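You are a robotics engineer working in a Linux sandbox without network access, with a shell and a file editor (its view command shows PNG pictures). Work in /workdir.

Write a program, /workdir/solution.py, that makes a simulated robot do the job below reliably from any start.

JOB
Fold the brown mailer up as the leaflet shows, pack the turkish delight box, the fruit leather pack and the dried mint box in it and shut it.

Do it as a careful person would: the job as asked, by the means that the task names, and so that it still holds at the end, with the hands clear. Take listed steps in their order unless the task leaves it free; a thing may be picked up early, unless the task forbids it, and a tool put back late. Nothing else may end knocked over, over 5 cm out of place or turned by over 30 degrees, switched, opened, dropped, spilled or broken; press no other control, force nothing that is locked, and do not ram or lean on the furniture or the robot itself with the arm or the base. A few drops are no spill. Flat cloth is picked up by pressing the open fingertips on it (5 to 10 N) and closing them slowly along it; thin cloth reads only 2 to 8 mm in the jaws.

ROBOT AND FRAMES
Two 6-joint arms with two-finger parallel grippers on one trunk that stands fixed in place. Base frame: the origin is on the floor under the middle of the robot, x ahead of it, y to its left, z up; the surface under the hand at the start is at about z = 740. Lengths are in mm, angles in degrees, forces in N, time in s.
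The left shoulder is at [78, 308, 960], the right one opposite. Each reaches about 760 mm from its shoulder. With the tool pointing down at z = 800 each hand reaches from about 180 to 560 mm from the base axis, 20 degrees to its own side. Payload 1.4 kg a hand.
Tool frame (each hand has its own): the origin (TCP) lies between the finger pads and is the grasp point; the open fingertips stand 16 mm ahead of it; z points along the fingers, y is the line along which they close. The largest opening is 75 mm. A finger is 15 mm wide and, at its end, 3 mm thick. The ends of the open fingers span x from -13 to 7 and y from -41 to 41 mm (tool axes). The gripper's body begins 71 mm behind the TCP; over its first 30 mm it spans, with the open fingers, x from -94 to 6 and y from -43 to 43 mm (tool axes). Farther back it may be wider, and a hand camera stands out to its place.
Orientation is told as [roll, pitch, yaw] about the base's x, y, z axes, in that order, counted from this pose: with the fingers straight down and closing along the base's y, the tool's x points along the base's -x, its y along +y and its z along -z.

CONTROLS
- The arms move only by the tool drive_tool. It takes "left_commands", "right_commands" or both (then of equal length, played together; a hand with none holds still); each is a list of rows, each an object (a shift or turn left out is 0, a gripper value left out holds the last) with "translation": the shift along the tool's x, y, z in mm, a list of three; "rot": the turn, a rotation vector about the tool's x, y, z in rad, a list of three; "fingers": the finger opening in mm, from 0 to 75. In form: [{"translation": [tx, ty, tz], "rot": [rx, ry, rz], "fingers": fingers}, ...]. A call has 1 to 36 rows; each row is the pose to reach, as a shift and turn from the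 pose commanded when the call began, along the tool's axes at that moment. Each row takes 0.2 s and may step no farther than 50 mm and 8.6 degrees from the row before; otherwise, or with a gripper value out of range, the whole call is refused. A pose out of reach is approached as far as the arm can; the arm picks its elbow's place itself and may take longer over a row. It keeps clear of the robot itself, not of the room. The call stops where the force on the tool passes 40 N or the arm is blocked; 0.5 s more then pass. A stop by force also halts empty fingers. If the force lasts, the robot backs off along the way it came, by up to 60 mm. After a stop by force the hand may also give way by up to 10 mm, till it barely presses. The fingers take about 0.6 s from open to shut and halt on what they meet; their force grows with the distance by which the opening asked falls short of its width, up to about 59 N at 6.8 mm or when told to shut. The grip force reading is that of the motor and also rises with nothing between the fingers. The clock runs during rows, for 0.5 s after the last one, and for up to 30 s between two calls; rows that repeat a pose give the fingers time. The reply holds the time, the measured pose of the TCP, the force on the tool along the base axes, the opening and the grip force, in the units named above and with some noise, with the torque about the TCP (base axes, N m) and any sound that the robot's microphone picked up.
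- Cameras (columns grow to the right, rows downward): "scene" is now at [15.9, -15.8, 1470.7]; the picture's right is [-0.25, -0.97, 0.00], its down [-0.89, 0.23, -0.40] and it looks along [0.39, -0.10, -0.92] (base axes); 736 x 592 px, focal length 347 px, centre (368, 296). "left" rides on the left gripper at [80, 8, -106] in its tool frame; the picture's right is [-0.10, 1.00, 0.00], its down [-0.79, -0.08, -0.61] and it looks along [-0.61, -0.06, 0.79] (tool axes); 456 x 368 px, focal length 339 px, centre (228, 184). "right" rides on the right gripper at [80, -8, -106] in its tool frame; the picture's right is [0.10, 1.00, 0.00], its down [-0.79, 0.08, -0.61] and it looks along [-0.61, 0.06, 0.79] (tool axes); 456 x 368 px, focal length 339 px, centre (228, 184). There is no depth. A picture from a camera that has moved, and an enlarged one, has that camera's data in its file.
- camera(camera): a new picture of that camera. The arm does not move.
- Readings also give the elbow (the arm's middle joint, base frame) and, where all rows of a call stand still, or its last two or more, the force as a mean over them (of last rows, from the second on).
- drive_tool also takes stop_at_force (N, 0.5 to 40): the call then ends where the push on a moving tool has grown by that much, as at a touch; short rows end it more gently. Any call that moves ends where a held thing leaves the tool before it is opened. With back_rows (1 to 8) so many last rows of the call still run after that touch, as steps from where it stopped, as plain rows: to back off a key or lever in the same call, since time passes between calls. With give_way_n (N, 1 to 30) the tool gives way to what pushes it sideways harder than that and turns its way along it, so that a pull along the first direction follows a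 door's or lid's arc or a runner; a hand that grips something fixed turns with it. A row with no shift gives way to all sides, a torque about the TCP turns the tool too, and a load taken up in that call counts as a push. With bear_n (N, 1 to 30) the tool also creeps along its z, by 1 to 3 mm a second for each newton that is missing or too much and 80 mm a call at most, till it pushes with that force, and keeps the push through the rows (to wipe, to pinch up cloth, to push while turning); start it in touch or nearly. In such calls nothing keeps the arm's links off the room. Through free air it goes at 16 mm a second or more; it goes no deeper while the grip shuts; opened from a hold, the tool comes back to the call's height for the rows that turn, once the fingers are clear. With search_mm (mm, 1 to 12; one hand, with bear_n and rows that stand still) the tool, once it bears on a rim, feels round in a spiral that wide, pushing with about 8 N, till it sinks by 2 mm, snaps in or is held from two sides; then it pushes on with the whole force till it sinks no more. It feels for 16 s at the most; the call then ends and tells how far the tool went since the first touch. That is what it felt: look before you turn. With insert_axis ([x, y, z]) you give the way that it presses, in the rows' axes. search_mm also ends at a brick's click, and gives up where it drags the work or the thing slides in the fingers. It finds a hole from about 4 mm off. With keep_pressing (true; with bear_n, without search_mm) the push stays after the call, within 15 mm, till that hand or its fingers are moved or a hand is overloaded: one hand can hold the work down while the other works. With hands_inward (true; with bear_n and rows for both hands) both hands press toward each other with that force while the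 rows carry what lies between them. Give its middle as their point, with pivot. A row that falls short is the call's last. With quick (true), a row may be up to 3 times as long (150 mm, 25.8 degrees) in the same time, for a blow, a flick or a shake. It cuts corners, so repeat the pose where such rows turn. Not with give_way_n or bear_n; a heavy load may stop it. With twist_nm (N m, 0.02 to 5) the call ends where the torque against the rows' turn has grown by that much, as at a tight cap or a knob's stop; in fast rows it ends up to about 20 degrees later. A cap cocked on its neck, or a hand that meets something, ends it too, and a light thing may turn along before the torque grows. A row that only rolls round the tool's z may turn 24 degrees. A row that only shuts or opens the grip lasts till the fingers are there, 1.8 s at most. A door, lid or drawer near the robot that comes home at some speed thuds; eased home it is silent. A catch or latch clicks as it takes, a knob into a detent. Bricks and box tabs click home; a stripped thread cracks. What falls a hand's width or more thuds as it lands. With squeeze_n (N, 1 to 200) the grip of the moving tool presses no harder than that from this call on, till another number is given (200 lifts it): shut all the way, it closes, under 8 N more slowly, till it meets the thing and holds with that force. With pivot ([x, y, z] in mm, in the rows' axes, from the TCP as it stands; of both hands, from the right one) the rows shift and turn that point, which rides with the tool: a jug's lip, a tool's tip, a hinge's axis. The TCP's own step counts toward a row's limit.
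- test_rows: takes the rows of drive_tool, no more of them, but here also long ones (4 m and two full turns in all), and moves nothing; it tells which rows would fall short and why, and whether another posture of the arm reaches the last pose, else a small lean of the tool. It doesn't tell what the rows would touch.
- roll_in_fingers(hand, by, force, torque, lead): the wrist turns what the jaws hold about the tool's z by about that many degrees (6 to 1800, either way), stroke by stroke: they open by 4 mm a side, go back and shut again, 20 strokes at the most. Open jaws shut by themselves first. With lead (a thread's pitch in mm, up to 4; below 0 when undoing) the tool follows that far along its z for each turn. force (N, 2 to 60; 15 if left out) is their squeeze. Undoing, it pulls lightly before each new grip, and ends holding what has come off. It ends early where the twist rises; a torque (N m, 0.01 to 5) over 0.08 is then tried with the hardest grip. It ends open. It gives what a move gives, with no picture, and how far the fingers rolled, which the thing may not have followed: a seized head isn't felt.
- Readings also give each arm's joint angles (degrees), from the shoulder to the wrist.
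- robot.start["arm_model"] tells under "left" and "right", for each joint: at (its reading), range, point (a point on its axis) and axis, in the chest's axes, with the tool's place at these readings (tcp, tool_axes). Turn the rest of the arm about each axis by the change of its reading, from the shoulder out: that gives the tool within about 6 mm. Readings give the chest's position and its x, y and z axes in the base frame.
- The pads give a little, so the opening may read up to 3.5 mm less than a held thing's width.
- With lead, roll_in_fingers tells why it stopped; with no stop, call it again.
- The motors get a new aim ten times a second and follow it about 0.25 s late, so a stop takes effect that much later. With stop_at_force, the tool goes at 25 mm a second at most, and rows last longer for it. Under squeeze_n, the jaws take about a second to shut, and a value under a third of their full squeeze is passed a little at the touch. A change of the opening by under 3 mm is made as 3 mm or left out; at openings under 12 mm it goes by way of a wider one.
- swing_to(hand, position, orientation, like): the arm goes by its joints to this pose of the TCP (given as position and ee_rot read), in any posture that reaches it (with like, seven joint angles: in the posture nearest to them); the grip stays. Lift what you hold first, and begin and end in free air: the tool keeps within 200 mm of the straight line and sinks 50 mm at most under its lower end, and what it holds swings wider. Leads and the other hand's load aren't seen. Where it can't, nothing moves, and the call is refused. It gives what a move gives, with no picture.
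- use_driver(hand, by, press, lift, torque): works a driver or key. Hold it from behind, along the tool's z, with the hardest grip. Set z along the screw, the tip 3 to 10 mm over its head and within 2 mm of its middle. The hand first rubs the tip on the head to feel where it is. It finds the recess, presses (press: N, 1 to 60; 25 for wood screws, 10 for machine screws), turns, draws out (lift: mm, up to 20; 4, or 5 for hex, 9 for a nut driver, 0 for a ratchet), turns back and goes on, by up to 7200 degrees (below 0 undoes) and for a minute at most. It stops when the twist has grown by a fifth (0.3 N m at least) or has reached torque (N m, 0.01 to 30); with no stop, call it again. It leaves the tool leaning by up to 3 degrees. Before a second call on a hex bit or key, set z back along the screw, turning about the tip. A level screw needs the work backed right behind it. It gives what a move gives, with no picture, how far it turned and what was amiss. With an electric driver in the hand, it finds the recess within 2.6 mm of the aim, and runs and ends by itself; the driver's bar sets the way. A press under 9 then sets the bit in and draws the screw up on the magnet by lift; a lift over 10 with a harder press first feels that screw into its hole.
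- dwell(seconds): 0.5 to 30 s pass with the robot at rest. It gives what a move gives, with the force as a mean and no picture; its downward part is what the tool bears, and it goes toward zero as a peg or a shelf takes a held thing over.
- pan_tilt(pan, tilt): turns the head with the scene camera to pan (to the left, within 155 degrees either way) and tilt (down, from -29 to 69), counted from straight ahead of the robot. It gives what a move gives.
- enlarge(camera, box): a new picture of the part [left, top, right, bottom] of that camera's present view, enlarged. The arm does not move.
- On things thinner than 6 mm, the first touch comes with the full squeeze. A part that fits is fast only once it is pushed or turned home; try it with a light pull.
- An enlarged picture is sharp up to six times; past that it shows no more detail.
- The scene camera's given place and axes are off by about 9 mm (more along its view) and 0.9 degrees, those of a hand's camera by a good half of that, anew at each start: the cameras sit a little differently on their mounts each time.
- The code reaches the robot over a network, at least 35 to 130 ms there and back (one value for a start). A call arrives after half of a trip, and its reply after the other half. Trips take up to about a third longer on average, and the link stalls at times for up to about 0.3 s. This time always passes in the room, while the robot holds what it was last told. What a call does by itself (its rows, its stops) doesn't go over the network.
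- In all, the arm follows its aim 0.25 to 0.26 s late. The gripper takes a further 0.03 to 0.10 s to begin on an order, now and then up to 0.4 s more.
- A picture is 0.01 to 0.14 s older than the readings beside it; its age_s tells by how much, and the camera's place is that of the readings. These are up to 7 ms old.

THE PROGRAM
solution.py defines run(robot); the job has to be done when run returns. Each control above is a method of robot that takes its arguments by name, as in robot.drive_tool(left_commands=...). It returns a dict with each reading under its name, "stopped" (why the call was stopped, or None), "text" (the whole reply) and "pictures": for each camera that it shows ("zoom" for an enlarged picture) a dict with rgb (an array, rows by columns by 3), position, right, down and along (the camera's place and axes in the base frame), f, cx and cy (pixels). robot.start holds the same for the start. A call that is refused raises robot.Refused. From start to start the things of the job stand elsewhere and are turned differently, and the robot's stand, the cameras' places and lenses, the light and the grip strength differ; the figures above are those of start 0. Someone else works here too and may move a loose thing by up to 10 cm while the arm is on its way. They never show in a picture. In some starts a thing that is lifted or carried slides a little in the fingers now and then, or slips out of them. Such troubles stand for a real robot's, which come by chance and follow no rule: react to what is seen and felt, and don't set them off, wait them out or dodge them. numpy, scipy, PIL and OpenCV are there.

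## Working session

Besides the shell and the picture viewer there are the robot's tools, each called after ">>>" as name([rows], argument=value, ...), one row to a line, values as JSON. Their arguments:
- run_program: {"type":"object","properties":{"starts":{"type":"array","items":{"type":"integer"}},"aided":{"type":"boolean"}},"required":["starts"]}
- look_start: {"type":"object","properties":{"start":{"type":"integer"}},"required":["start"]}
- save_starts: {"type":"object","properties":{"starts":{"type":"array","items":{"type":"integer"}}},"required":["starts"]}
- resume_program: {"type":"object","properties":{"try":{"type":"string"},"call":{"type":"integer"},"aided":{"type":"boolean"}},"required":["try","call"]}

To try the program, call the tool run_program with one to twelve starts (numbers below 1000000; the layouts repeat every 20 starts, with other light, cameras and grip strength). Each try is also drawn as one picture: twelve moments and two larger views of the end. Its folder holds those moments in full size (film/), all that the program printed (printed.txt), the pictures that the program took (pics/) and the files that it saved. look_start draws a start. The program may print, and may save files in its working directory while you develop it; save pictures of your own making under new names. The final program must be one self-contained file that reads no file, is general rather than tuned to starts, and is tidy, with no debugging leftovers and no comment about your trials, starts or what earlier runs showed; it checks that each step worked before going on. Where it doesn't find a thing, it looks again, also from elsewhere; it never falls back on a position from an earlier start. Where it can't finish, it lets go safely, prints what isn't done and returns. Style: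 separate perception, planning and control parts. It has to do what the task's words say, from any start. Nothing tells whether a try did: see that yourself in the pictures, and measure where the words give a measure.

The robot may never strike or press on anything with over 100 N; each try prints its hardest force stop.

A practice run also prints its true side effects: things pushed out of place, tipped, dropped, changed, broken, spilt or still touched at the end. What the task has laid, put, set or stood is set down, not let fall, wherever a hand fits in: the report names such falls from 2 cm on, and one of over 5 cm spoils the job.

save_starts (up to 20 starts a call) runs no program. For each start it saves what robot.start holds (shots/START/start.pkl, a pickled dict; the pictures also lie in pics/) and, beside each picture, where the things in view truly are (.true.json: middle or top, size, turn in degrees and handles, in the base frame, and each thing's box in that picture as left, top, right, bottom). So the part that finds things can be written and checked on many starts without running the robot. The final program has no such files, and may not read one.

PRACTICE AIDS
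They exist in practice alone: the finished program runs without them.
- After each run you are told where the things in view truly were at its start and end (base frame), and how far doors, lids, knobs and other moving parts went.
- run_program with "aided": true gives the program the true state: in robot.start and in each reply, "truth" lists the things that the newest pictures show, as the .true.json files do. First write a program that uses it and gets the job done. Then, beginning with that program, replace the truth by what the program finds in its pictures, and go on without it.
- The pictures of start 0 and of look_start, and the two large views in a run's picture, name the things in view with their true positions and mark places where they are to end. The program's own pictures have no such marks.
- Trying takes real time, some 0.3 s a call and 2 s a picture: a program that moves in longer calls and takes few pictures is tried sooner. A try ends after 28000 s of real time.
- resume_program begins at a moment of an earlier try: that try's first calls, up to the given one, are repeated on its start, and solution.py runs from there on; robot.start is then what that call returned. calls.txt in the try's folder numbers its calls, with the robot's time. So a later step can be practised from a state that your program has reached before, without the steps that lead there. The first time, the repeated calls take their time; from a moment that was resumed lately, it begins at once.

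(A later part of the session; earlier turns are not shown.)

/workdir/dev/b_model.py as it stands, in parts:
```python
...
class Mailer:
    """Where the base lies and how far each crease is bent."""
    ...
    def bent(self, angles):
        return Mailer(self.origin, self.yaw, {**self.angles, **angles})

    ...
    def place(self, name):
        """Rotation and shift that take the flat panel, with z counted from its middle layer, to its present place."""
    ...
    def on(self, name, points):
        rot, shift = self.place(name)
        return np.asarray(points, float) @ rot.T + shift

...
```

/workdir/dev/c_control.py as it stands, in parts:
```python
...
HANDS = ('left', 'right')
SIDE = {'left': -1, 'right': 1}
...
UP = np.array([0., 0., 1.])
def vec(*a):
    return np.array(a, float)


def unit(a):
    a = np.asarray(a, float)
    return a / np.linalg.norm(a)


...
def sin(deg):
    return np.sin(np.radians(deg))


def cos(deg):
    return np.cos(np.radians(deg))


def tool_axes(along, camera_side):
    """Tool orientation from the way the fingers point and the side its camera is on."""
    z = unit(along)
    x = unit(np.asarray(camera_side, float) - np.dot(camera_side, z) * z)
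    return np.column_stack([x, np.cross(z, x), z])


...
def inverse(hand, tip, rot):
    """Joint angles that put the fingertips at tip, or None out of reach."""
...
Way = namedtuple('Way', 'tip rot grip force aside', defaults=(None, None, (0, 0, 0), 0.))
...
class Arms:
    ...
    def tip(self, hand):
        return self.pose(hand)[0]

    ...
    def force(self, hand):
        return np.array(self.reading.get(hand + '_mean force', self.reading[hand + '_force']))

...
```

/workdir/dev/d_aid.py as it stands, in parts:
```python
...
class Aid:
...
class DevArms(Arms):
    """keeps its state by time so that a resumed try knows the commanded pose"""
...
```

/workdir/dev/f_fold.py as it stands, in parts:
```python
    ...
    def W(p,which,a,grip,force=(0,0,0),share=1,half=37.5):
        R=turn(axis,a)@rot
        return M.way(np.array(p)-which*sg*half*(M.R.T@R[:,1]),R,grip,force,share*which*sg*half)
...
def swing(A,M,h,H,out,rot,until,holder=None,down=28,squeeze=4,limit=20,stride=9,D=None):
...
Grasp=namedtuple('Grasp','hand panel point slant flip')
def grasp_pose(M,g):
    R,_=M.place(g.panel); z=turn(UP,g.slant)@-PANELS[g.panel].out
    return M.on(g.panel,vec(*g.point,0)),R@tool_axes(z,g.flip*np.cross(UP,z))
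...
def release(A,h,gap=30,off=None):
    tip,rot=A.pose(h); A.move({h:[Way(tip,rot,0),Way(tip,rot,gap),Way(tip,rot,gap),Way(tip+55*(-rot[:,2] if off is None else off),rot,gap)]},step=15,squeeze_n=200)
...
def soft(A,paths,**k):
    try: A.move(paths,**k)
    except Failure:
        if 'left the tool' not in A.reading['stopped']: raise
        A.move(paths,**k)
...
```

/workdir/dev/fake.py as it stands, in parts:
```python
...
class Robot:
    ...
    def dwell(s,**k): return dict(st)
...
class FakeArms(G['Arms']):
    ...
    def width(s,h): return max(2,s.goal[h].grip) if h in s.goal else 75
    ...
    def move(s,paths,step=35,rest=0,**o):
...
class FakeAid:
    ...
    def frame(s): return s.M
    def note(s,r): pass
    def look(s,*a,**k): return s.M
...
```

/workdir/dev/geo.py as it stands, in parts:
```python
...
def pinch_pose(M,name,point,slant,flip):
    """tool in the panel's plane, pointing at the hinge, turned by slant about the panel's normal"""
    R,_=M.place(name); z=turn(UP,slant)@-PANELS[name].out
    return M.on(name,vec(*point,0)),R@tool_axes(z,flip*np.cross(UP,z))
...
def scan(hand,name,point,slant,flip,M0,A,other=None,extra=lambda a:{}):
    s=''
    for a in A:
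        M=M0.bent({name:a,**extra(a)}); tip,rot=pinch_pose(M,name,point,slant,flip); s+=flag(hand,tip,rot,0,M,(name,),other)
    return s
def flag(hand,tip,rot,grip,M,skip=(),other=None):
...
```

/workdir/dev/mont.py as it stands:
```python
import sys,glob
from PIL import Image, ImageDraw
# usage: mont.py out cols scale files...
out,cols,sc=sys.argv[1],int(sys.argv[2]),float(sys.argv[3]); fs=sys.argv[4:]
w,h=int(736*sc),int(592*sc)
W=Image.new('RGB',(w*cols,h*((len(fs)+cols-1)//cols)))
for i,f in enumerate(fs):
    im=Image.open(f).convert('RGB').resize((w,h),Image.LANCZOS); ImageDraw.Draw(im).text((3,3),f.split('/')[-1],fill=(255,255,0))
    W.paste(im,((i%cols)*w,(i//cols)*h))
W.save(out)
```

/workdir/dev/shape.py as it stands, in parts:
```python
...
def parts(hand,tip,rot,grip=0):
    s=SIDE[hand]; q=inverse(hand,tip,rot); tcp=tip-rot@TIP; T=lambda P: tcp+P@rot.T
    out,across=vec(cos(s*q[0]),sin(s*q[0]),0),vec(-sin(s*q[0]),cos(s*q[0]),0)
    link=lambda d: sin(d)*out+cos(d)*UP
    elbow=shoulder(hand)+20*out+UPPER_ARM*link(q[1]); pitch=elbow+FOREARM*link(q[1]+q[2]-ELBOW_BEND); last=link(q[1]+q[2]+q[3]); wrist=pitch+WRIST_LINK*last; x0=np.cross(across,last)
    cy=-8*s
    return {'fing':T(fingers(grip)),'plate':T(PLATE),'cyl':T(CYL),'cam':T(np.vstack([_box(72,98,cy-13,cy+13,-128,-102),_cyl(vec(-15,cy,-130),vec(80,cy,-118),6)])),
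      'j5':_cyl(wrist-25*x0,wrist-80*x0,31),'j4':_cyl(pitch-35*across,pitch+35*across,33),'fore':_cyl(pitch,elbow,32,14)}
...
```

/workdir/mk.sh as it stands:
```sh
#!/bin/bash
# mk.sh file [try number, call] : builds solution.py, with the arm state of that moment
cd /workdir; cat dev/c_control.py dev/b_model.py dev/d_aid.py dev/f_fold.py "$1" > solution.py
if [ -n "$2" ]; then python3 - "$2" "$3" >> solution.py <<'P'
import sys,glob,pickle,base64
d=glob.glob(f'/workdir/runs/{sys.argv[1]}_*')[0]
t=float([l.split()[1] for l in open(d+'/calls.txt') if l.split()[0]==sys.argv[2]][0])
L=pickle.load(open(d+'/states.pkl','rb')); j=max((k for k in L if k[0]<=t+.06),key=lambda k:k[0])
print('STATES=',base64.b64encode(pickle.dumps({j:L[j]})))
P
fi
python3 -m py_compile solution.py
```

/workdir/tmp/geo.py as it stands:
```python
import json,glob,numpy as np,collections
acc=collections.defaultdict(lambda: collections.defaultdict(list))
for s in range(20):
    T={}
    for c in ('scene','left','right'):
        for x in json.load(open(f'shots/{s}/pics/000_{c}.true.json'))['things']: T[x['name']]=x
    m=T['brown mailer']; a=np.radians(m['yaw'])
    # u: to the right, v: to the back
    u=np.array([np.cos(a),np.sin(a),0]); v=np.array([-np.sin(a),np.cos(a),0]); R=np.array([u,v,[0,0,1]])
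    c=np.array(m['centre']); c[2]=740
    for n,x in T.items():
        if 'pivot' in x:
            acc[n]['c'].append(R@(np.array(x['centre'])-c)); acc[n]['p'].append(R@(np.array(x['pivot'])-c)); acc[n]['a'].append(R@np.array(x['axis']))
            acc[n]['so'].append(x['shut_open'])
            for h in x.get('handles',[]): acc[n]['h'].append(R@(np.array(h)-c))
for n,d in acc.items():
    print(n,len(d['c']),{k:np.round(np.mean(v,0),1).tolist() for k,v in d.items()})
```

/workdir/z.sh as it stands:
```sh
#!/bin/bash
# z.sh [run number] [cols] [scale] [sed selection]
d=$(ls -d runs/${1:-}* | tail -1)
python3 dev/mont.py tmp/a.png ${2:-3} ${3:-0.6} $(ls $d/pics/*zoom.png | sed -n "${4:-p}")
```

>>> resume_program(try="065_start7", call=393, aided=true)

```text
start 7: the program ran to its end; ended at 699 s after 22 calls; force stops 0; side effects: parcel front is still touched; picture: runs/066_start7/film.png
truly, at the start (base frame, mm): brown mailer middle [322.0, -32.0, 741.0], turned -76.0 degrees; turkish delight box middle [512.0, 265.0, 751.0], turned 23.0 degrees; brown mailer inside top [326.0, -31.0, 743.0], turned -76.0 degrees; fruit leather pack middle [563.0, 176.0, 749.0], turned 8.0 degrees; dried mint box middle [366.0, 329.0, 749.0], turned 113.0 degrees; brown mailer right outer wall middle [352.0, -155.0, 741.0], turned to -0.0 degrees (shut 90.0, open 0.0); brown mailer front wall middle [236.0, -53.0, 741.0], turned to 0.0 degrees (shut 90.0, open 0.0); brown mailer back wall middle [409.0, -11.0, 741.0], turned to -0.0 degrees (shut 90.0, open 0.0); brown mailer right front ear middle [265.0, -165.0, 741.0], turned to -0.0 degrees (shut 90.0, open 0.0); brown mailer right back ear middle [435.0, -123.0, 741.0], turned to 0.0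 degrees (shut 90.0, open 0.0); brown mailer right wall top middle [361.0, -189.0, 741.0], turned to 0.0 degrees (shut 90.0, open 0.0); brown mailer right inner wall middle [369.0, -224.0, 741.0], turned to 0.0 degrees (shut 90.0, open 0.0); brown mailer left outer wall middle [293.0, 90.0, 741.0], turned to -0.0 degrees (shut 90.0, open 0.0); brown mailer left inner wall middle [276.0, 159.0, 741.0], turned to 0.0 degrees (shut 90.0, open 0.0); brown mailer left front ear middle [210.0, 59.0, 741.0], turned to -0.0 degrees (shut 90.0, open 0.0); brown mailer left back ear middle [380.0, 100.0, 741.0], turned to 0.0 degrees (shut 90.0, open 0.0)
truly, at the end (base frame, mm): brown mailer middle [371.0, 1.0, 741.0], turned -88.0 degrees; turkish delight box middle [382.0, 6.0, 754.0], turned -88.0 degrees; brown mailer inside top [375.0, 1.0, 743.0], turned -88.0 degrees; fruit leather pack middle [375.0, 8.0, 774.0], turned -88.0 degrees; dried mint box middle [379.0, 5.0, 792.0], turned 93.0 degrees; brown mailer right front ear middle [343.0, -90.0, 772.0], turned to 89.5 degrees (shut 90.0, open 0.0); brown mailer right wall top middle [374.0, -89.0, 807.0], turned to 84.0 degrees (shut 90.0, open 0.0); brown mailer front wall middle [316.0, -1.0, 774.0], turned to 91.2 degrees (shut 90.0, open 0.0); brown mailer right inner wall middle [374.0, -86.0, 775.0], turned to 95.4 degrees (shut 90.0, open 0.0); brown mailer right outer wall middle [374.0, -93.0, 774.0], turned to 89.6 degrees (shut 90.0, open 0.0); brown mailer right back ear middle [405.0, -88.0, 772.0], turned to 89.5 degrees (shut 90.0, open 0.0); brown mailer left lid wing middle [421.0, 108.0, 862.0], turned to 4.1 degrees (shut 90.0, open 0.0); brown mailer back wall middle [427.0, 3.0, 774.0], turned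 to 91.1 degrees (shut 90.0, open 0.0); brown mailer right lid wing middle [429.0, -103.0, 862.0], turned to 1.0 degrees (shut 90.0, open 0.0); brown mailer lid middle [426.0, 3.0, 861.0], turned to -0.7 degrees (shut 90.0, open 0.0); brown mailer left inner wall middle [369.0, 87.0, 775.0], turned to 90.8 degrees (shut 90.0, open 0.0)
truly, parts that move: brown mailer right outer wall turns from 90 (shut) to 0 (open) degrees: -0 at the start, -0 to 89.6 on the way, 89.6 at the end; brown mailer front wall turns from 90 (shut) to 0 (open) degrees: 0 at the start, 0 to 91.2 on the way, 91.2 at the end; brown mailer back wall turns from 90 (shut) to 0 (open) degrees: -0 at the start, -0 to 91.2 on the way, 91.1 at the end; brown mailer right front ear turns from 90 (shut) to 0 (open) degrees: -0 at the start, -0 to 89.5 on the way, 89.5 at the end; brown mailer right back ear turns from 90 (shut) to 0 (open) degrees: 0 at the start, 0 to 89.5 on the way, 89.5 at the end; brown mailer right wall top turns from 90 (shut) to 0 (open) degrees: 0 at the start, 0 to 84 on the way, 84 at the end; brown mailer right inner wall turns from 90 (shut) to 0 (open) degrees: 0 at the start, 0 to 95.4 on the way, 95.4 at the end; brown mailer left outer wall turns from 90 (shut) to 0 (open) degrees: -0 at the start, -0 to 89.6 on the way, 89.6 at the end
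state 666.8 666.9 0.1
[moved] B=90 F=91 liw=91 lwt=89 lid=-27 rbe=90 rfe=90 riw=95 rlw=1 row=90 rwt=84 | [372.0, 0.0, 741.0] -89.0 0 | l:[-220.3  -28.2  233.4] e[ 0.3 -0.1  3.4] w30.2 F[ 0.4  0.3 -1.8] r:[ 48.9 -54.   42.9] e[ 1.8 -4.7 -2.1] w2.7 F[-0.6  0.3 -7.4]
[(36, -5)] B=90 F=91 llw=5 low=90 lwt=89 lid=-15 rbe=90 rfe=90 riw=95 row=90 rwt=84 | [372.0, 0.0, 741.0] -89.0 0 | l:[-114.9  101.5  111.5] e[ 2.8 -0.3 -0.7] w63.7 F[-1.3 -0.   0.7]
[(30, -25)] B=91 F=91 llw=11 low=90 lwt=89 lid=-7 rbe=90 rfe=90 riw=95 row=90 rwt=84 | [372.0, 0.0, 741.0] -89.0 0 | l:[-113.6   87.5  115.5] e[-1.9  4.4 -3.5] w63.5 F[ 0.3 -0.9  0.5]
[(12, -38)] F=91 liw=91 llw=9 low=90 lwt=89 lid=8 rbe=90 rfe=90 riw=95 row=90 rwt=84 | [372.0, 0.0, 741.0] -89.0 0 | l:[-97.7  76.6 121.8] e[-4.   5.7 -1.7] w63.7 F[ 1.6 -0.6  0.3]
[(-12, -38)] F=91 llw=14 lwt=89 lid=10 rbe=90 rfe=90 riw=95 rlw=1 row=90 rwt=84 tuck=74 | [373.0, 0.0, 741.0] -89.0 0 | l:[-73.   76.3 123.7] e[-3.3  6.4  0.2] w63.7 F[ 1.5 -0.5 -0.1]
[(-30, -28)] B=91 F=91 llw=14 lwt=89 lid=10 rbe=90 rfe=90 riw=95 row=90 rwt=84 tuck=73 | [373.0, 0.0, 741.0] -89.0 0 | l:[-53.3  83.4 118.9] e[-1.5  4.1 -1.2] w63.7 F[ 1.3  0.7 -0.2]
[flat] B=91 F=91 llw=6 lwt=89 rbe=90 rfe=90 riw=95 row=90 rwt=84 tuck=73 | [373.0, 0.0, 741.0] -89.0 0 | l:[-50.4  73.4 122.2] e[ 1.3 -0.3  0. ] w0.0 F[-1.5 -1.   0.9]
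[free] B=91 F=91 liw=91 llw=4 lid=-1 rbe=90 rfe=90 riw=95 rlw=1 row=90 rwt=84 | [371.0, 1.0, 741.0] -88.0 0 |
```

```bash
cd /workdir && ./z.sh 066 4 0.5
```

```text
(no output)
```

View /workdir/tmp/a.png

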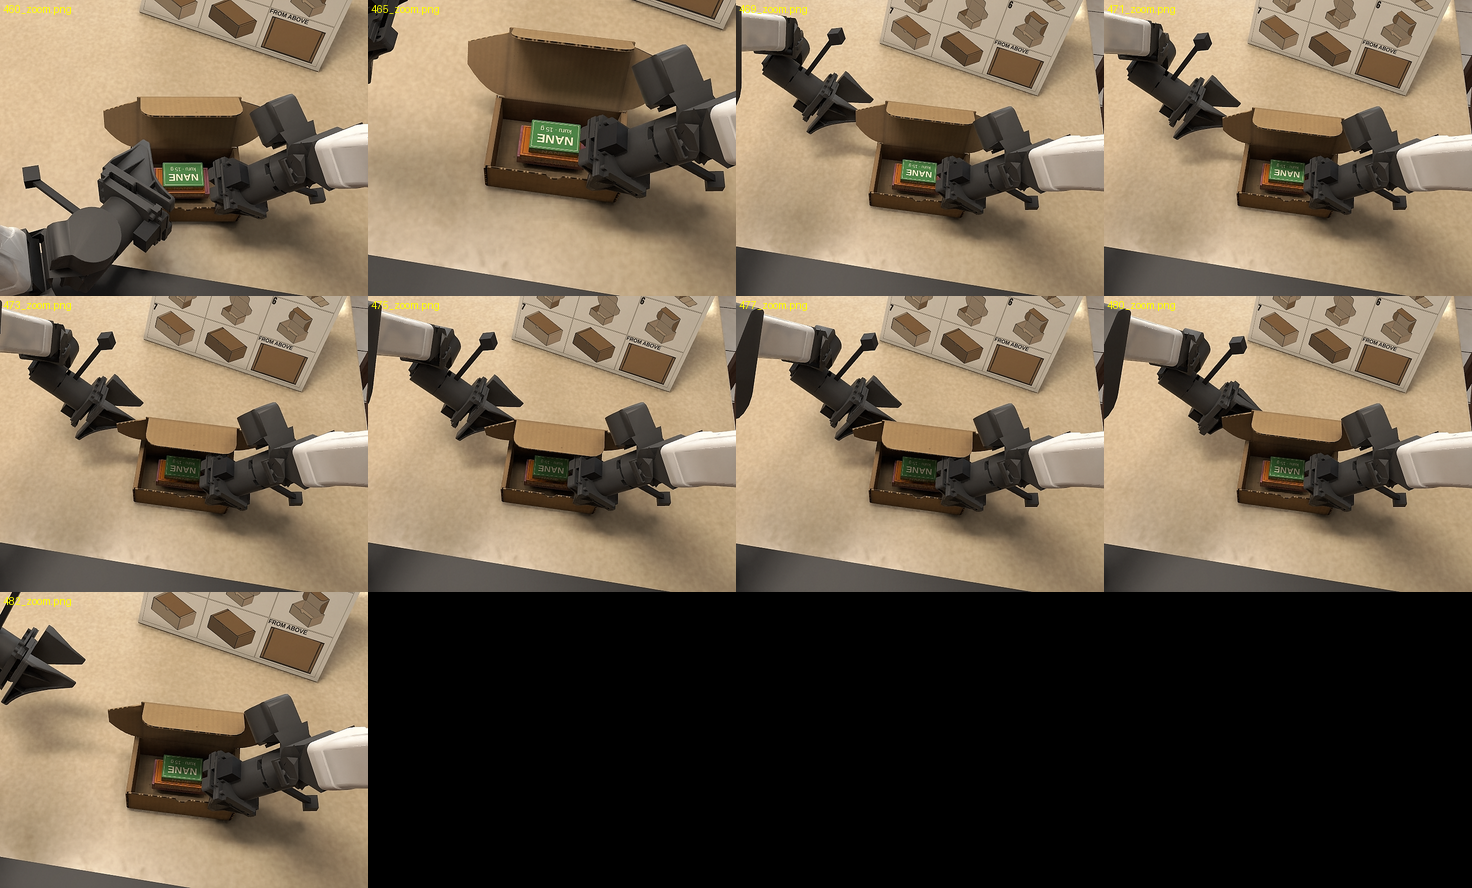

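```bash
cd /workdir && cat > tmp/t.py <<'E'
exec(open('/workdir/dev/geo.py').read())
box={'front wall':90,'back wall':90,'lid':0}
for h in HANDS:
    for k in ('front ear','back ear','outer wall','wall top','inner wall'): box[h+' '+k]=90
A=range(0,171,10)
for (x,y,yaw) in ((380,0,-90),(410,0,-90)):
    M=Mailer((x,y,740),yaw,box)
    anc=parts('right',*pinch_pose(M,'front wall',(48,-100),40,-1))
    for lid in (0,-25,-45):
      print('WING',x,y,yaw,lid)
      for slant in (20,35,50,65,80):
        print('   ',slant,*[scan('left','left lid wing',(-118,190),-slant,flip,M,A,anc,lambda a:{'lid':lid*min(1,a/110)}) for flip in (1,-1)])
    print('FLAP')
    M=M.bent({'left lid wing':72,'right lid wing':72})
    for u in (-30,0,20):
      for slant in (20,30,40):
        print('   ',u,slant,*[scan('left','tuck flap',(u,270),slant,flip,M,A,anc,lambda a:{'lid':-60*min(1,a/110)}) for flip in (1,-1)])
E
python3 tmp/t.py
```

```text
WING 380 0 -90 0
    20 #66666666666aa4RRR ############aa64RR
    35 ##666666666aaaa4RR ############aaa4RR
    50 ##666666666aaaa4RR ############acc44R
    65 ##666666666aaaac4R #########ccccccc44
    80 #66666666666aaccc4 ccccccccccccccccc6
WING 380 0 -90 -25
    20 #66666666666aa4RRR ############aaRRRR
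    35 ##6666666666aa4RRR ############a4RRRR
    50 ##6666666666a4RRRR #############4RRRR
    65 ##666666666644RRRR #########cc4RRRRRR
    80 #666666666664RRRRR cccccccc44RRRRRRRR
WING 380 0 -90 -45
    20 #6666666666664RRRR ############4RRRRR
    35 ##66666666664RRRRR ###########4RRRRRR
    50 ##6666666666RRRRRR ##########RRRRRRRR
    65 ##666666666RRRRRRR ########4RRRRRRRRR
    80 #66666666RRRRRRRRR cccc44RRRRRRRRRRRR
FLAP
    -30 20 666666######ccc444 ###########aaaa444
    -30 30 66########ccccc444 ###############444
    -30 40 ##########ccccc444 ##############4444
    0 20 666666666#aaacc444 ########aaaaaaa444
    0 30 6666666####cccc444 ###########aaaa444
    0 40 666666###cccccc444 ############aaa444
    20 20 6666666666aaaac444 4#####aaaaaaaaa444
    20 30 666666666#acccc444 #######aaaaaaaa444
    20 40 66666666ccccccc444 ###########aaaa444
WING 410 0 -90 0
    20 #66666666666aa4RRR ############aa4RRR
    35 ##6666666666aaaRRR ############aaa4RR
    50 ##6666666666aaa4RR ############acc4RR
    65 ##6666666666aaacRR #########ccccccc44
    80 #66666666666aacc4R cccccccccccccccccc
WING 410 0 -90 -25
    20 #66666666666aaRRRR ############aaRRRR
    35 ##6666666666aaRRRR ############a4RRRR
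    50 ##6666666666a4RRRR ############4RRRRR
    65 ##66666666664RRRRR #########c4RRRRRRR
    80 #6666666666RRRRRRR cccccc44RRRRRRRRRR
WING 410 0 -90 -45
    20 #6666666666664RRRR ############RRRRRR
    35 ##66666666664RRRRR ###########RRRRRRR
    50 ##666666666RRRRRRR #########4RRRRRRRR
    65 ##66666666RRRRRRRR #######RRRRRRRRRRR
    80 #6666666RRRRRRRRRR ccc4RRRRRRRRRRRRRR
FLAP
    -30 20 666#########ccc444 4##########aaaa444
    -30 30 ##########ccccc444 ###############444
    -30 40 ##########ccccc444 ###############444
    0 20 66666666##aaacc444 R3#####aaaaaaaa444
    0 30 666666#####cccc444 ###########aaaa444
    0 40 6666#####cccccc444 ############aaa444
    20 20 666666666aaaaac444 RR3###aaaaaaaaa444
    20 30 6666666###acccc444 #######aaaaaaaa444
    20 40 666666##ccccccc444 ###########aaaa444
```

```bash
cd /workdir && cat > tmp/t.py <<'E'
exec(open('/workdir/dev/geo.py').read())
box={'front wall':90,'back wall':90,'lid':0,'tuck flap':78}
for h in HANDS:
    for k in ('front ear','back ear','outer wall','wall top','inner wall'): box[h+' '+k]=90
A=range(0,131,10)
for (x,y,yaw) in ((380,0,-90),(410,0,-90)):
    for lid in (0,-20):
      M=Mailer((x,y,740),yaw,{**box,'lid':lid})
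      print('WING',x,y,yaw,lid)
      for slant in (0,10,20,35,50):
        out=''
        for a in A:
            N=M.bent({'left lid wing':a,'right lid wing':a})
            o=pinch_pose(N,'right lid wing',(116,185),slant,1)
            out+=flag('left',*pinch_pose(N,'left lid wing',(-116,185),-slant,-1),0,N,('left lid wing',),parts('right',*o) if inverse('right',*o) is not None else None)
        print('   ',slant,out, scan('left','left lid wing',(-116,185),-slant,-1,M,A))
E
python3 tmp/t.py
```

```text
WING 380 0 -90 0
    0 54444444444456 54444444444456
    10 ######4###aac6 ######4#####c6
    20 ##########cccc ##########cccc
    35 ########cccccc ########cccccc
    50 #######ccccccc #######ccccccc
WING 380 0 -90 -20
    0 5#########aaac 5############c
    10 ##########aacc ############cc
    20 ##########cccc ##########cccc
    35 ########cccccc ########cccccc
    50 #######cccccc4 #######cccccc4
WING 410 0 -90 0
    0 5#444444444456 5#444444444456
    10 ##########aac6 ############c6
    20 ##########cccc ##########cccc
    35 ########cccccc ########cccccc
    50 #######ccccccc #######ccccccc
WING 410 0 -90 -20
    0 5#########aaac 5############c
    10 ##########aacc ############cc
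    20 ##########cccc ##########cccc
    35 ########cccccc ########cccccc
    50 4######cccccc4 4######cccccc4
```

```bash
cd /workdir && cat >> dev/f_fold.py <<'E'
def wing_way(M,h,du,front,rear,v=178,el=35,force=(0,0,0)):
    """fingers du outside the wing's crease, so far before and behind the lid"""
    s=SIDE[h]; R,_=M.place('lid')
    return Way(M.on('lid',vec(s*(81.7+du),v,(front-rear)/2)),R@tool_axes((-s*cos(el),-sin(el),0),(0,1,0)),front+rear,R@vec(s*force[0],*force[1:]))
def fold_wings(A,D,M):
    L=lambda t: D.look(t,hands=[],P=(0,20,120),half=170)
    G={h:Grasp(h,h+' lid wing',(SIDE[h]*114,185),SIDE[h]*20,SIDE[h]) for h in HANDS}; W=lambda h,a,back=0,grip=0,f=0: (lambda t,r: Way(t-back*r[:,2],r,grip,-f*UP))(*grasp_pose(M.bent({h+' lid wing':a}),G[h]))
    A.move({h:A.swing(h,W(h,0,70,50)._replace(tip=W(h,0,70).tip+60*UP),W(h,0,45,50)) for h in HANDS},squeeze_n=200); miss={h:A.goal[h].tip-A.tip(h) for h in HANDS}
    A.move({h:[W(h,0,0,g)._replace(tip=W(h,0).tip+miss[h]) for g in (50,0)] for h in HANDS},step=15,rest=2); print([A.width(h) for h in HANDS]); L('pinched')
    A.move({h:[W(h,a,f=2) for a in range(15,91,15)] for h in HANDS},step=20); A.robot.dwell(seconds=4); L('bent')
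    A.move({h:[W(h,70),W(h,50),W(h,50,0,30),W(h,50,0,30),W(h,45,50,30)] for h in HANDS},step=20); L('free')
    def go(*P,**k): A.move({h:[wing_way(M,h,*p) for p in P] for h in HANDS},**k)
    A.move({h:A.swing(h,wing_way(M,h,85,15,30)) for h in HANDS}); go((36,8,30))
    for p in ((28,26,16),(8,36,10),(-12,36,6),(-28,26,4)): go(p,step=12); L(p)
    soft(A,{h:[wing_way(M,h,-28,3,-3)] for h in HANDS},step=8,rest=3,squeeze_n=200); A.robot.dwell(seconds=4); L('flat'); print([A.width(h) for h in HANDS])
    go((-26,20,4),(-10,40,10),(30,40,20),(80,40,20,200),step=15); L('free')
E
cat > dev/x.py <<'E'
def run(robot):
    A=DevArms(robot); D=Aid(robot,A); release(A,'right',30); D.note(robot.camera(camera='scene')); M=D.frame().bent({'back wall':90,'lid':-1,'front wall':90})
    fold_wings(A,D,M)
E
tail -1 runs/066*/calls.txt; ./mk.sh dev/x.py 066 415 && python3 dev/fake.py 371 1 -88 "{'front wall':89,'back wall':90,'lid':3}"
```

```text
415 698.5 s enlarge
move 2 fold_wings:680 left leans 2
dry run done
```

>>> resume_program(try="066_start7", call=415, aided=true)

```text
start 7: the program ran to its end; ended at 749 s after 26 calls; force stops 0; side effects: none; picture: runs/067_start7/film.png
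truly, at the start (base frame, mm): brown mailer middle [322.0, -32.0, 741.0], turned -76.0 degrees; turkish delight box middle [512.0, 265.0, 751.0], turned 23.0 degrees; brown mailer inside top [326.0, -31.0, 743.0], turned -76.0 degrees; fruit leather pack middle [563.0, 176.0, 749.0], turned 8.0 degrees; dried mint box middle [366.0, 329.0, 749.0], turned 113.0 degrees; brown mailer right outer wall middle [352.0, -155.0, 741.0], turned to -0.0 degrees (shut 90.0, open 0.0); brown mailer front wall middle [236.0, -53.0, 741.0], turned to 0.0 degrees (shut 90.0, open 0.0); brown mailer back wall middle [409.0, -11.0, 741.0], turned to -0.0 degrees (shut 90.0, open 0.0); brown mailer right front ear middle [265.0, -165.0, 741.0], turned to -0.0 degrees (shut 90.0, open 0.0); brown mailer right back ear middle [435.0, -123.0, 741.0], turned to 0.0 degrees (shut 90.0, open 0.0); brown mailer right wall top middle [361.0, -189.0, 741.0], turned to 0.0 degrees (shut 90.0, open 0.0); brown mailer right inner wall middle [369.0, -224.0, 741.0], turned to 0.0 degrees (shut 90.0, open 0.0); brown mailer left outer wall middle [293.0, 90.0, 741.0], turned to -0.0 degrees (shut 90.0, open 0.0); brown mailer left inner wall middle [276.0, 159.0, 741.0], turned to 0.0 degrees (shut 90.0, open 0.0); brown mailer left front ear middle [210.0, 59.0, 741.0], turned to -0.0 degrees (shut 90.0, open 0.0); brown mailer left back ear middle [380.0, 100.0, 741.0], turned to 0.0 degrees (shut 90.0, open 0.0)
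truly, at the end (base frame, mm): brown mailer middle [367.0, -1.0, 741.0], turned -87.0 degrees; turkish delight box middle [378.0, 4.0, 754.0], turned -87.0 degrees; brown mailer inside top [371.0, 0.0, 743.0], turned -87.0 degrees; fruit leather pack middle [372.0, 7.0, 774.0], turned -87.0 degrees; dried mint box middle [376.0, 3.0, 792.0], turned 94.0 degrees; brown mailer left lid wing middle [403.0, 78.0, 864.0], turned to 101.0 degrees (shut 90.0, open 0.0); brown mailer right lid wing middle [410.0, -76.0, 864.0], turned to 101.2 degrees (shut 90.0, open 0.0); brown mailer right wall top middle [371.0, -91.0, 807.0], turned to 83.8 degrees (shut 90.0, open 0.0); brown mailer left wall top middle [363.0, 89.0, 807.0], turned to 88.4 degrees (shut 90.0, open 0.0); brown mailer right outer wall middle [371.0, -94.0, 774.0], turned to 89.6 degrees (shut 90.0, open 0.0); brown mailer right inner wall middle [371.0, -87.0, 775.0], turned to 95.5 degrees (shut 90.0, open 0.0); brown mailer left outer wall middle [363.0, 93.0, 774.0], turned to 89.6 degrees (shut 90.0, open 0.0); brown mailer left inner wall middle [363.0, 86.0, 775.0], turned to 90.9 degrees (shut 90.0, open 0.0); brown mailer tuck flap middle [410.0, 1.0, 928.0], turned to 70.1 degrees (shut 90.0, open 0.0); brown mailer lid middle [430.0, 2.0, 861.0], turned to -6.6 degrees (shut 90.0, open 0.0); brown mailer back wall middle [423.0, 2.0, 774.0], turned to 90.2 degrees (shut 90.0, open 0.0)
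truly, parts that move: brown mailer right outer wall turns from 90 (shut) to 0 (open) degrees: -0 at the start, -0 to 89.6 on the way, 89.6 at the end; brown mailer front wall turns from 90 (shut) to 0 (open) degrees: 0 at the start, 0 to 91.2 on the way, 90.7 at the end; brown mailer back wall turns from 90 (shut) to 0 (open) degrees: -0 at the start, -0 to 91.2 on the way, 90.2 at the end; brown mailer right front ear turns from 90 (shut) to 0 (open) degrees: -0 at the start, -0 to -0 on the way, -0 at the end; brown mailer right back ear turns from 90 (shut) to 0 (open) degrees: 0 at the start, 0 to 0 on the way, 0 at the end; brown mailer right wall top turns from 90 (shut) to 0 (open) degrees: 0 at the start, 0 to 84 on the way, 83.8 at the end; brown mailer right inner wall turns from 90 (shut) to 0 (open) degrees: 0 at the start, 0 to 95.5 on the way, 95.5 at the end; brown mailer left outer wall turns from 90 (shut) to 0 (open) degrees: -0 at the start, -0 to 89.6 on the way, 89.6 at the end
state 698.4 698.5 0.4
[2.2, 1.9]
[pinched] B=91 liw=91 low=90 lwt=89 lid=-3 riw=95 row=90 rwt=84 tuck=70 | [370.0, 0.0, 742.0] -88.0 0 |
[bent] B=89 liw=91 llw=88 low=90 lwt=89 lid=5 riw=95 rlw=91 row=90 rwt=84 tuck=70 | [373.0, -1.0, 745.0] -86.0 4 |
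[free] F=91 liw=91 llw=49 low=90 lwt=89 riw=95 rlw=52 row=90 rwt=84 tuck=70 | [376.0, -2.0, 741.0] -86.0 0 |
[(28, 26, 16)] B=90 liw=91 llw=50 low=90 lwt=89 riw=95 rlw=57 row=90 rwt=84 tuck=70 | [376.0, -2.0, 741.0] -86.0 0 |
[(8, 36, 10)] B=90 liw=91 llw=78 low=90 lwt=89 lid=3 riw=95 rlw=82 row=90 rwt=84 tuck=70 | [376.0, -2.0, 741.0] -86.0 0 |
[(-12, 36, 6)] B=90 liw=91 llw=106 low=90 lwt=89 lid=-2 riw=95 rlw=107 row=90 rwt=84 tuck=70 | [375.0, -1.0, 741.0] -86.0 0 |
[(-28, 26, 4)] B=90 liw=91 llw=135 low=90 lwt=88 lid=-4 riw=95 rlw=134 row=90 rwt=84 tuck=70 | [373.0, 0.0, 741.0] -87.0 0 |
[flat] B=90 liw=91 llw=172 low=90 lwt=88 lid=-3 riw=96 rlw=172 row=90 rwt=84 tuck=70 | [366.0, -1.0, 741.0] -87.0 0 |
[5.4, 5.4]
[free] B=90 liw=91 llw=101 low=90 lwt=88 lid=-7 riw=96 rlw=101 row=90 rwt=84 tuck=70 | [367.0, -1.0, 741.0] -87.0 0 |
```

```bash
cd /workdir && ./z.sh 067 4 0.5
```

```text
(no output)
```

View /workdir/tmp/a.png

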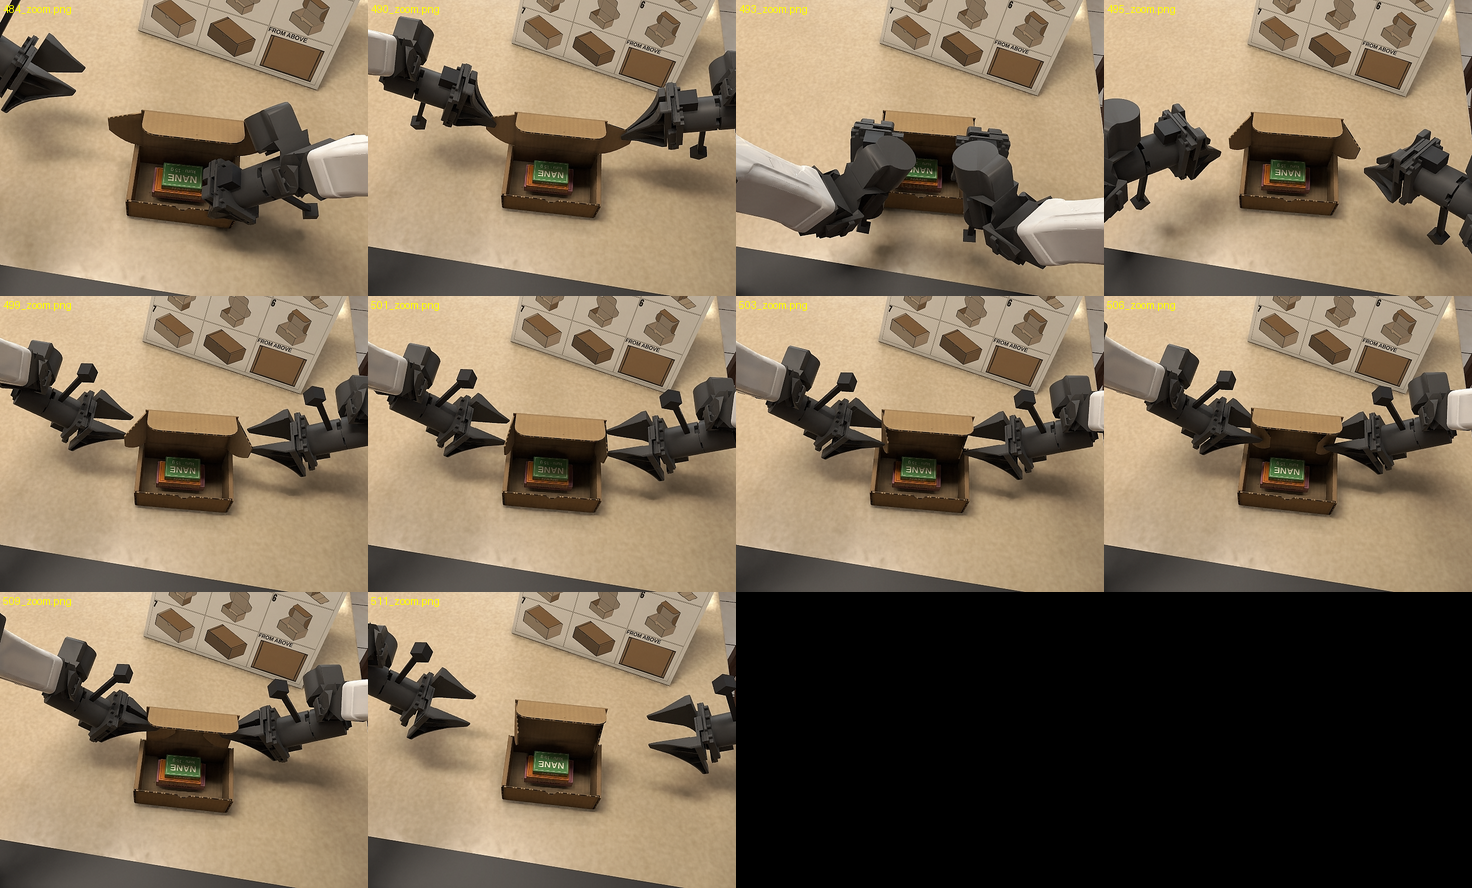

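```bash
cd /workdir && cat >> dev/f_fold.py <<'E'
def flap_way(M,h,dl,front,rear,side=30,force=(0,0,0)):
    """fingertips dl beyond the flap's crease, so far before and behind the lid"""
    s=SIDE[h]; R,_=M.place('lid')
    return Way(M.on('lid',vec(s*15,231.8+dl,(front-rear)/2)),R@tool_axes((-s*sin(side),-cos(side),0),(s,0,0)),front+rear,R@vec(*force))
def flatten_flap(A,D,M,h='left'):
    L=lambda t: D.look(t,hands=[h],P=(0,20,120),half=170)
    def go(*P,**k): A.move({h:[flap_way(M,h,*p) for p in P]},**k)
    A.move({h:A.swing(h,flap_way(M,h,60,42,28))}); go((25,42,28)); L('over')
    for p in ((0,43,20),(-18,40,10),(-32,26,5)): go(p,step=12); L(p)
    soft(A,{h:[flap_way(M,h,-32,3,-3)]},step=8,rest=3,squeeze_n=200); A.robot.dwell(seconds=5); L('flat')
    go((-30,20,4),(-10,40,10),(30,40,20),(60,40,20),step=15); L('free')
def corner_way(M,h,lid,flap,d=36,lift=0,wider=0,push=0,u=0,side=20):
    """the fingertips on the lid and on the flap, d from the corner between them"""
    s=SIDE[h]; N=M.bent({'lid':lid,'tuck flap':flap})
    a,b=N.on('lid',vec(s*u,231.8-d,-1.5)),N.on('tuck flap',vec(s*u,231.8+d,-1.5)); out=M.axes[:,0]*s
    z=unit(np.cross(M.axes[:,0],a-b)); z*=-np.sign(z[2]); n=N.place('lid')[0][:,2]
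    return Way((a+b)/2-lift*z,tool_axes(cos(side)*z-sin(side)*out,out),np.linalg.norm(a-b)+wider,push*n)
def close_lid(A,D,M,h='left'):
    L=lambda t: D.look(t,hands=[h],P=(0,20,100),half=170); W=lambda *a,**k: corner_way(M,h,*a,u=20,**k)
    P=W(28,100,lift=45,wider=26); A.move({h:A.swing(h,P._replace(tip=P.tip+M.axes@vec(0,38,35)))}); L('over')
    A.move({h:[W(15,100,lift=12,wider=24)._replace(rot=P.rot)]},step=15); L('near')
    A.move({h:[W(28,100,wider=8,push=1.5)]},step=12); L('on')
    A.move({h:[W(38,108,push=2),W(48,113,push=2.5)]},step=10); L(48)
    for a in (57,63,70): A.move({h:[W(a,113,push=3)]},step=8); L(a)
E
cat > dev/x.py <<'E'
def run(robot):
    A=DevArms(robot); D=Aid(robot,A); D.note(robot.camera(camera='scene')); M=D.frame().bent({'back wall':90,'lid':-15,'front wall':90})
    flatten_flap(A,D,M); release(A,'right',30); M=D.look('wings',hands=[],P=(0,20,120),half=170)
    fold_wings(A,D,M); M=D.look('close',hands=[],P=(0,20,120),half=170)
    close_lid(A,D,M)
E
grep -n "" runs/066*/calls.txt | sed -n 392,402p; ./mk.sh dev/x.py 066 398 && python3 dev/fake.py 371 1 -88 "{'front wall':89,'back wall':90,'lid':-5}"
```

```text
392:392 666.8 s drive_tool
393:393 666.9 s enlarge
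394:394 667.0 s camera
395:395 671.0 s drive_tool
396:396 672.6 s drive_tool
397:397 673.6 s drive_tool
398:398 673.8 s enlarge
399:399 681.2 s drive_tool
400:400 682.8 s drive_tool
401:401 684.0 s drive_tool
402:402 684.1 s enlarge
move 1 flatten_flap:696 left leans 10
move 2 go:695 left leans 7
move 3 go:695 left leans 3
move 7 go:695 left leans 9
move 9 fold_wings:680 left leans 4 right leans 6
move 21 close_lid:708 left leans 5
move 22 close_lid:709 left leans 3
dry run done
```

```bash
cd /workdir && sed -i "s/'lid':-15/'lid':-22/" dev/x.py && ./mk.sh dev/x.py 066 398 && python3 dev/fake.py 371 1 -88 "{'front wall':89,'back wall':90,'lid':-5}"
```

```text
move 1 flatten_flap:696 left leans 19
move 2 go:695 left leans 13
move 3 go:695 left leans 11
move 4 go:695 left leans 6
move 5 go:695 left leans 4
move 6 soft:547 left leans 4
move 7 go:695 left leans 18
move 9 fold_wings:680 left leans 12 right leans 6
move 21 close_lid:708 left leans 5
move 22 close_lid:709 left leans 3
dry run done
```

>>> resume_program(try="066_start7", call=398, aided=true)

```text
start 7: the program crashed; ended at 695 s after 17 calls; force stops 0; side effects: none; picture: runs/068_start7/film.png
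truly, at the start (base frame, mm): brown mailer middle [322.0, -32.0, 741.0], turned -76.0 degrees; turkish delight box middle [512.0, 265.0, 751.0], turned 23.0 degrees; brown mailer inside top [326.0, -31.0, 743.0], turned -76.0 degrees; fruit leather pack middle [563.0, 176.0, 749.0], turned 8.0 degrees; dried mint box middle [366.0, 329.0, 749.0], turned 113.0 degrees; brown mailer right outer wall middle [352.0, -155.0, 741.0], turned to -0.0 degrees (shut 90.0, open 0.0); brown mailer front wall middle [236.0, -53.0, 741.0], turned to 0.0 degrees (shut 90.0, open 0.0); brown mailer back wall middle [409.0, -11.0, 741.0], turned to -0.0 degrees (shut 90.0, open 0.0); brown mailer right front ear middle [265.0, -165.0, 741.0], turned to -0.0 degrees (shut 90.0, open 0.0); brown mailer right back ear middle [435.0, -123.0, 741.0], turned to 0.0 degrees (shut 90.0, open 0.0); brown mailer right wall top middle [361.0, -189.0, 741.0], turned to 0.0 degrees (shut 90.0, open 0.0); brown mailer right inner wall middle [369.0, -224.0, 741.0], turned to 0.0 degrees (shut 90.0, open 0.0); brown mailer left outer wall middle [293.0, 90.0, 741.0], turned to -0.0 degrees (shut 90.0, open 0.0); brown mailer left inner wall middle [276.0, 159.0, 741.0], turned to 0.0 degrees (shut 90.0, open 0.0); brown mailer left front ear middle [210.0, 59.0, 741.0], turned to -0.0 degrees (shut 90.0, open 0.0); brown mailer left back ear middle [380.0, 100.0, 741.0], turned to 0.0 degrees (shut 90.0, open 0.0)
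truly, at the end (base frame, mm): brown mailer middle [373.0, 0.0, 741.0], turned -89.0 degrees; turkish delight box middle [384.0, 5.0, 754.0], turned -88.0 degrees; brown mailer inside top [377.0, 0.0, 743.0], turned -89.0 degrees; fruit leather pack middle [376.0, 7.0, 774.0], turned -88.0 degrees; dried mint box middle [380.0, 4.0, 792.0], turned 92.0 degrees; brown mailer right wall top middle [375.0, -90.0, 807.0], turned to 84.0 degrees (shut 90.0, open 0.0); brown mailer tuck flap middle [441.0, 1.0, 913.0], turned to 102.7 degrees (shut 90.0, open 0.0); brown mailer right inner wall middle [375.0, -87.0, 775.0], turned to 95.4 degrees (shut 90.0, open 0.0); brown mailer right outer wall middle [375.0, -94.0, 774.0], turned to 89.6 degrees (shut 90.0, open 0.0); brown mailer front wall middle [317.0, -2.0, 774.0], turned to 91.2 degrees (shut 90.0, open 0.0); brown mailer lid middle [449.0, 2.0, 858.0], turned to -22.4 degrees (shut 90.0, open 0.0); brown mailer right lid wing middle [451.0, -104.0, 858.0], turned to 1.0 degrees (shut 90.0, open 0.0); brown mailer left lid wing middle [446.0, 108.0, 858.0], turned to 1.1 degrees (shut 90.0, open 0.0); brown mailer back wall middle [429.0, 1.0, 774.0], turned to 90.5 degrees (shut 90.0, open 0.0); brown mailer left wall top middle [370.0, 90.0, 807.0], turned to 88.6 degrees (shut 90.0, open 0.0); brown mailer left front ear middle [340.0, 89.0, 772.0], turned to 89.5 degrees (shut 90.0, open 0.0)
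truly, parts that move: brown mailer right outer wall turns from 90 (shut) to 0 (open) degrees: -0 at the start, -0 to 89.6 on the way, 89.6 at the end; brown mailer front wall turns from 90 (shut) to 0 (open) degrees: 0 at the start, 0 to 91.2 on the way, 91.2 at the end; brown mailer back wall turns from 90 (shut) to 0 (open) degrees: -0 at the start, -0 to 91 on the way, 90.5 at the end; brown mailer right front ear turns from 90 (shut) to 0 (open) degrees: -0 at the start, -0 to -0 on the way, -0 at the end; brown mailer right back ear turns from 90 (shut) to 0 (open) degrees: 0 at the start, 0 to 0 on the way, 0 at the end; brown mailer right wall top turns from 90 (shut) to 0 (open) degrees: 0 at the start, 0 to 84 on the way, 84 at the end; brown mailer right inner wall turns from 90 (shut) to 0 (open) degrees: 0 at the start, 0 to 95.4 on the way, 95.4 at the end; brown mailer left outer wall turns from 90 (shut) to 0 (open) degrees: -0 at the start, -0 to 89.6 on the way, 89.6 at the end
state 673.6 673.8 0.3
[over] B=90 F=91 liw=91 llw=1 lwt=89 lid=-27 riw=95 rlw=1 row=90 rwt=84 tuck=85 | [372.0, 0.0, 741.0] -89.0 0 | l:[-12.8 101.3 188. ] e[ 2.2  0.6 -6.6] w69.7 F[ 0.8  0.6 -0.3]
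[(0, 43, 20)] B=90 F=91 liw=91 llw=1 lwt=89 lid=-24 riw=95 rlw=1 row=90 rwt=84 tuck=104 | [372.0, 0.0, 741.0] -89.0 0 | l:[-12.5  86.9 171.4] e[ 2.5 -0.3 -1.6] w62.6 F[ 0.2  0.4 -0.4]
[(-18, 40, 10)] B=90 F=91 liw=91 llw=1 lwt=89 lid=-22 riw=95 rlw=1 row=90 rwt=84 tuck=117 | [372.0, 0.0, 741.0] -89.0 0 | l:[-13.1  76.7 161.6] e[ 1.9 -0.4  3.9] w50.5 F[ 0.8  0.4 -2. ]
[(-32, 26, 5)] B=90 F=91 liw=91 llw=1 lwt=89 lid=-21 riw=95 rlw=1 row=90 rwt=84 tuck=135 | [372.0, 0.0, 741.0] -89.0 0 | l:[-12.3  74.1 152.5] e[ 2.7 -2.   9.5] w31.3 F[ 0.9  0.4 -2.5]
[flat] B=90 F=91 liw=91 llw=1 lwt=89 lid=-19 riw=95 rlw=1 row=90 rwt=84 tuck=172 | [372.0, 0.0, 741.0] -89.0 0 | l:[-13.5  82.  150.3] e[ 1.5 -1.1 10.1] w5.9 F[ 0.9  0.4 -2.8]
[free] B=90 F=91 liw=91 llw=1 lwt=89 lid=-22 riw=95 rlw=1 row=90 rwt=84 tuck=103 | [372.0, 0.0, 741.0] -89.0 0 | l:[-14.6 110.3 225.8] e[ 0.4 -0.7 -2.4] w60.5 F[-0.4  0.1  0.5]
[wings] B=90 F=91 liw=91 llw=1 lwt=89 lid=-22 riw=95 rlw=1 row=90 rwt=84 tuck=103 | [373.0, 0.0, 741.0] -89.0 0 |
Traceback (most recent call last):
  File "solution.py", line 716, in run
    fold_wings(A,D,M); M=D.look('close',hands=[],P=(0,20,120),half=170)
    ~~~~~~~~~~^^^^^^^
  File "solution.py", line 680, in fold_wings
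    A.move({h:A.swing(h,W(h,0,70,50)._replace(tip=W(h,0,70).tip+60*UP),W(h,0,45,50)) for h in HANDS},squeeze_n=200); miss={h:A.goal[h].tip-A.tip(h) for h in HANDS}
              ~~~~~~~^^^^^^^^^^^^^^^^^^^^^^^^^^^^^^^^^^^^^^^^^^^^^^^^^^^^^^^^^^^^^^^
  File "solution.py", line 170, in swing
    q0, q1 = (inverse(hand, w.tip, reachable(hand, w.tip, w.rot)) for w in (a, b))
    ^^^^^^
  File "solution.py", line 170, in <genexpr>
    q0, q1 = (inverse(hand, w.tip, reachable(hand, w.tip, w.rot)) for w in (a, b))
                                   ~~~~~~~~~^^^^^^^^^^^^^^^^^^^^
  File "solution.py", line 118, in reachable
    raise Failure('a place is out of reach of the %s hand: %s' % (hand, np.round(tip)))
<run_path>.Failure: a place is out of reach of the left hand: [458. 181. 948.]
```

```bash
cd /workdir && cut -c1-200 runs/068*/printed.txt | head -8; ./z.sh 068 4 0.5 '1,6p;17,30p'
```

```text
state 673.6 673.8 0.3
[over] B=90 F=91 liw=91 llw=1 lwt=89 lid=-27 riw=95 rlw=1 row=90 rwt=84 tuck=85 | [372.0, 0.0, 741.0] -89.0 0 | l:[-12.8 101.3 188. ] e[ 2.2  0.6 -6.6] w69.7 F[ 0.8  0.6 -0.3]
[(0, 43, 20)] B=90 F=91 liw=91 llw=1 lwt=89 lid=-24 riw=95 rlw=1 row=90 rwt=84 tuck=104 | [372.0, 0.0, 741.0] -89.0 0 | l:[-12.5  86.9 171.4] e[ 2.5 -0.3 -1.6] w62.6 F[ 0.2  0.4 -0.4]
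[(-18, 40, 10)] B=90 F=91 liw=91 llw=1 lwt=89 lid=-22 riw=95 rlw=1 row=90 rwt=84 tuck=117 | [372.0, 0.0, 741.0] -89.0 0 | l:[-13.1  76.7 161.6] e[ 1.9 -0.4  3.9] w50.5 F[ 0.8  0.4 -2. ]
[(-32, 26, 5)] B=90 F=91 liw=91 llw=1 lwt=89 lid=-21 riw=95 rlw=1 row=90 rwt=84 tuck=135 | [372.0, 0.0, 741.0] -89.0 0 | l:[-12.3  74.1 152.5] e[ 2.7 -2.   9.5] w31.3 F[ 0.9  0.4 -2.5]
[flat] B=90 F=91 liw=91 llw=1 lwt=89 lid=-19 riw=95 rlw=1 row=90 rwt=84 tuck=172 | [372.0, 0.0, 741.0] -89.0 0 | l:[-13.5  82.  150.3] e[ 1.5 -1.1 10.1] w5.9 F[ 0.9  0.4 -2.8]
[free] B=90 F=91 liw=91 llw=1 lwt=89 lid=-22 riw=95 rlw=1 row=90 rwt=84 tuck=103 | [372.0, 0.0, 741.0] -89.0 0 | l:[-14.6 110.3 225.8] e[ 0.4 -0.7 -2.4] w60.5 F[-0.4  0.1  0.5]
[wings] B=90 F=91 liw=91 llw=1 lwt=89 lid=-22 riw=95 rlw=1 row=90 rwt=84 tuck=103 | [373.0, 0.0, 741.0] -89.0 0 |
```

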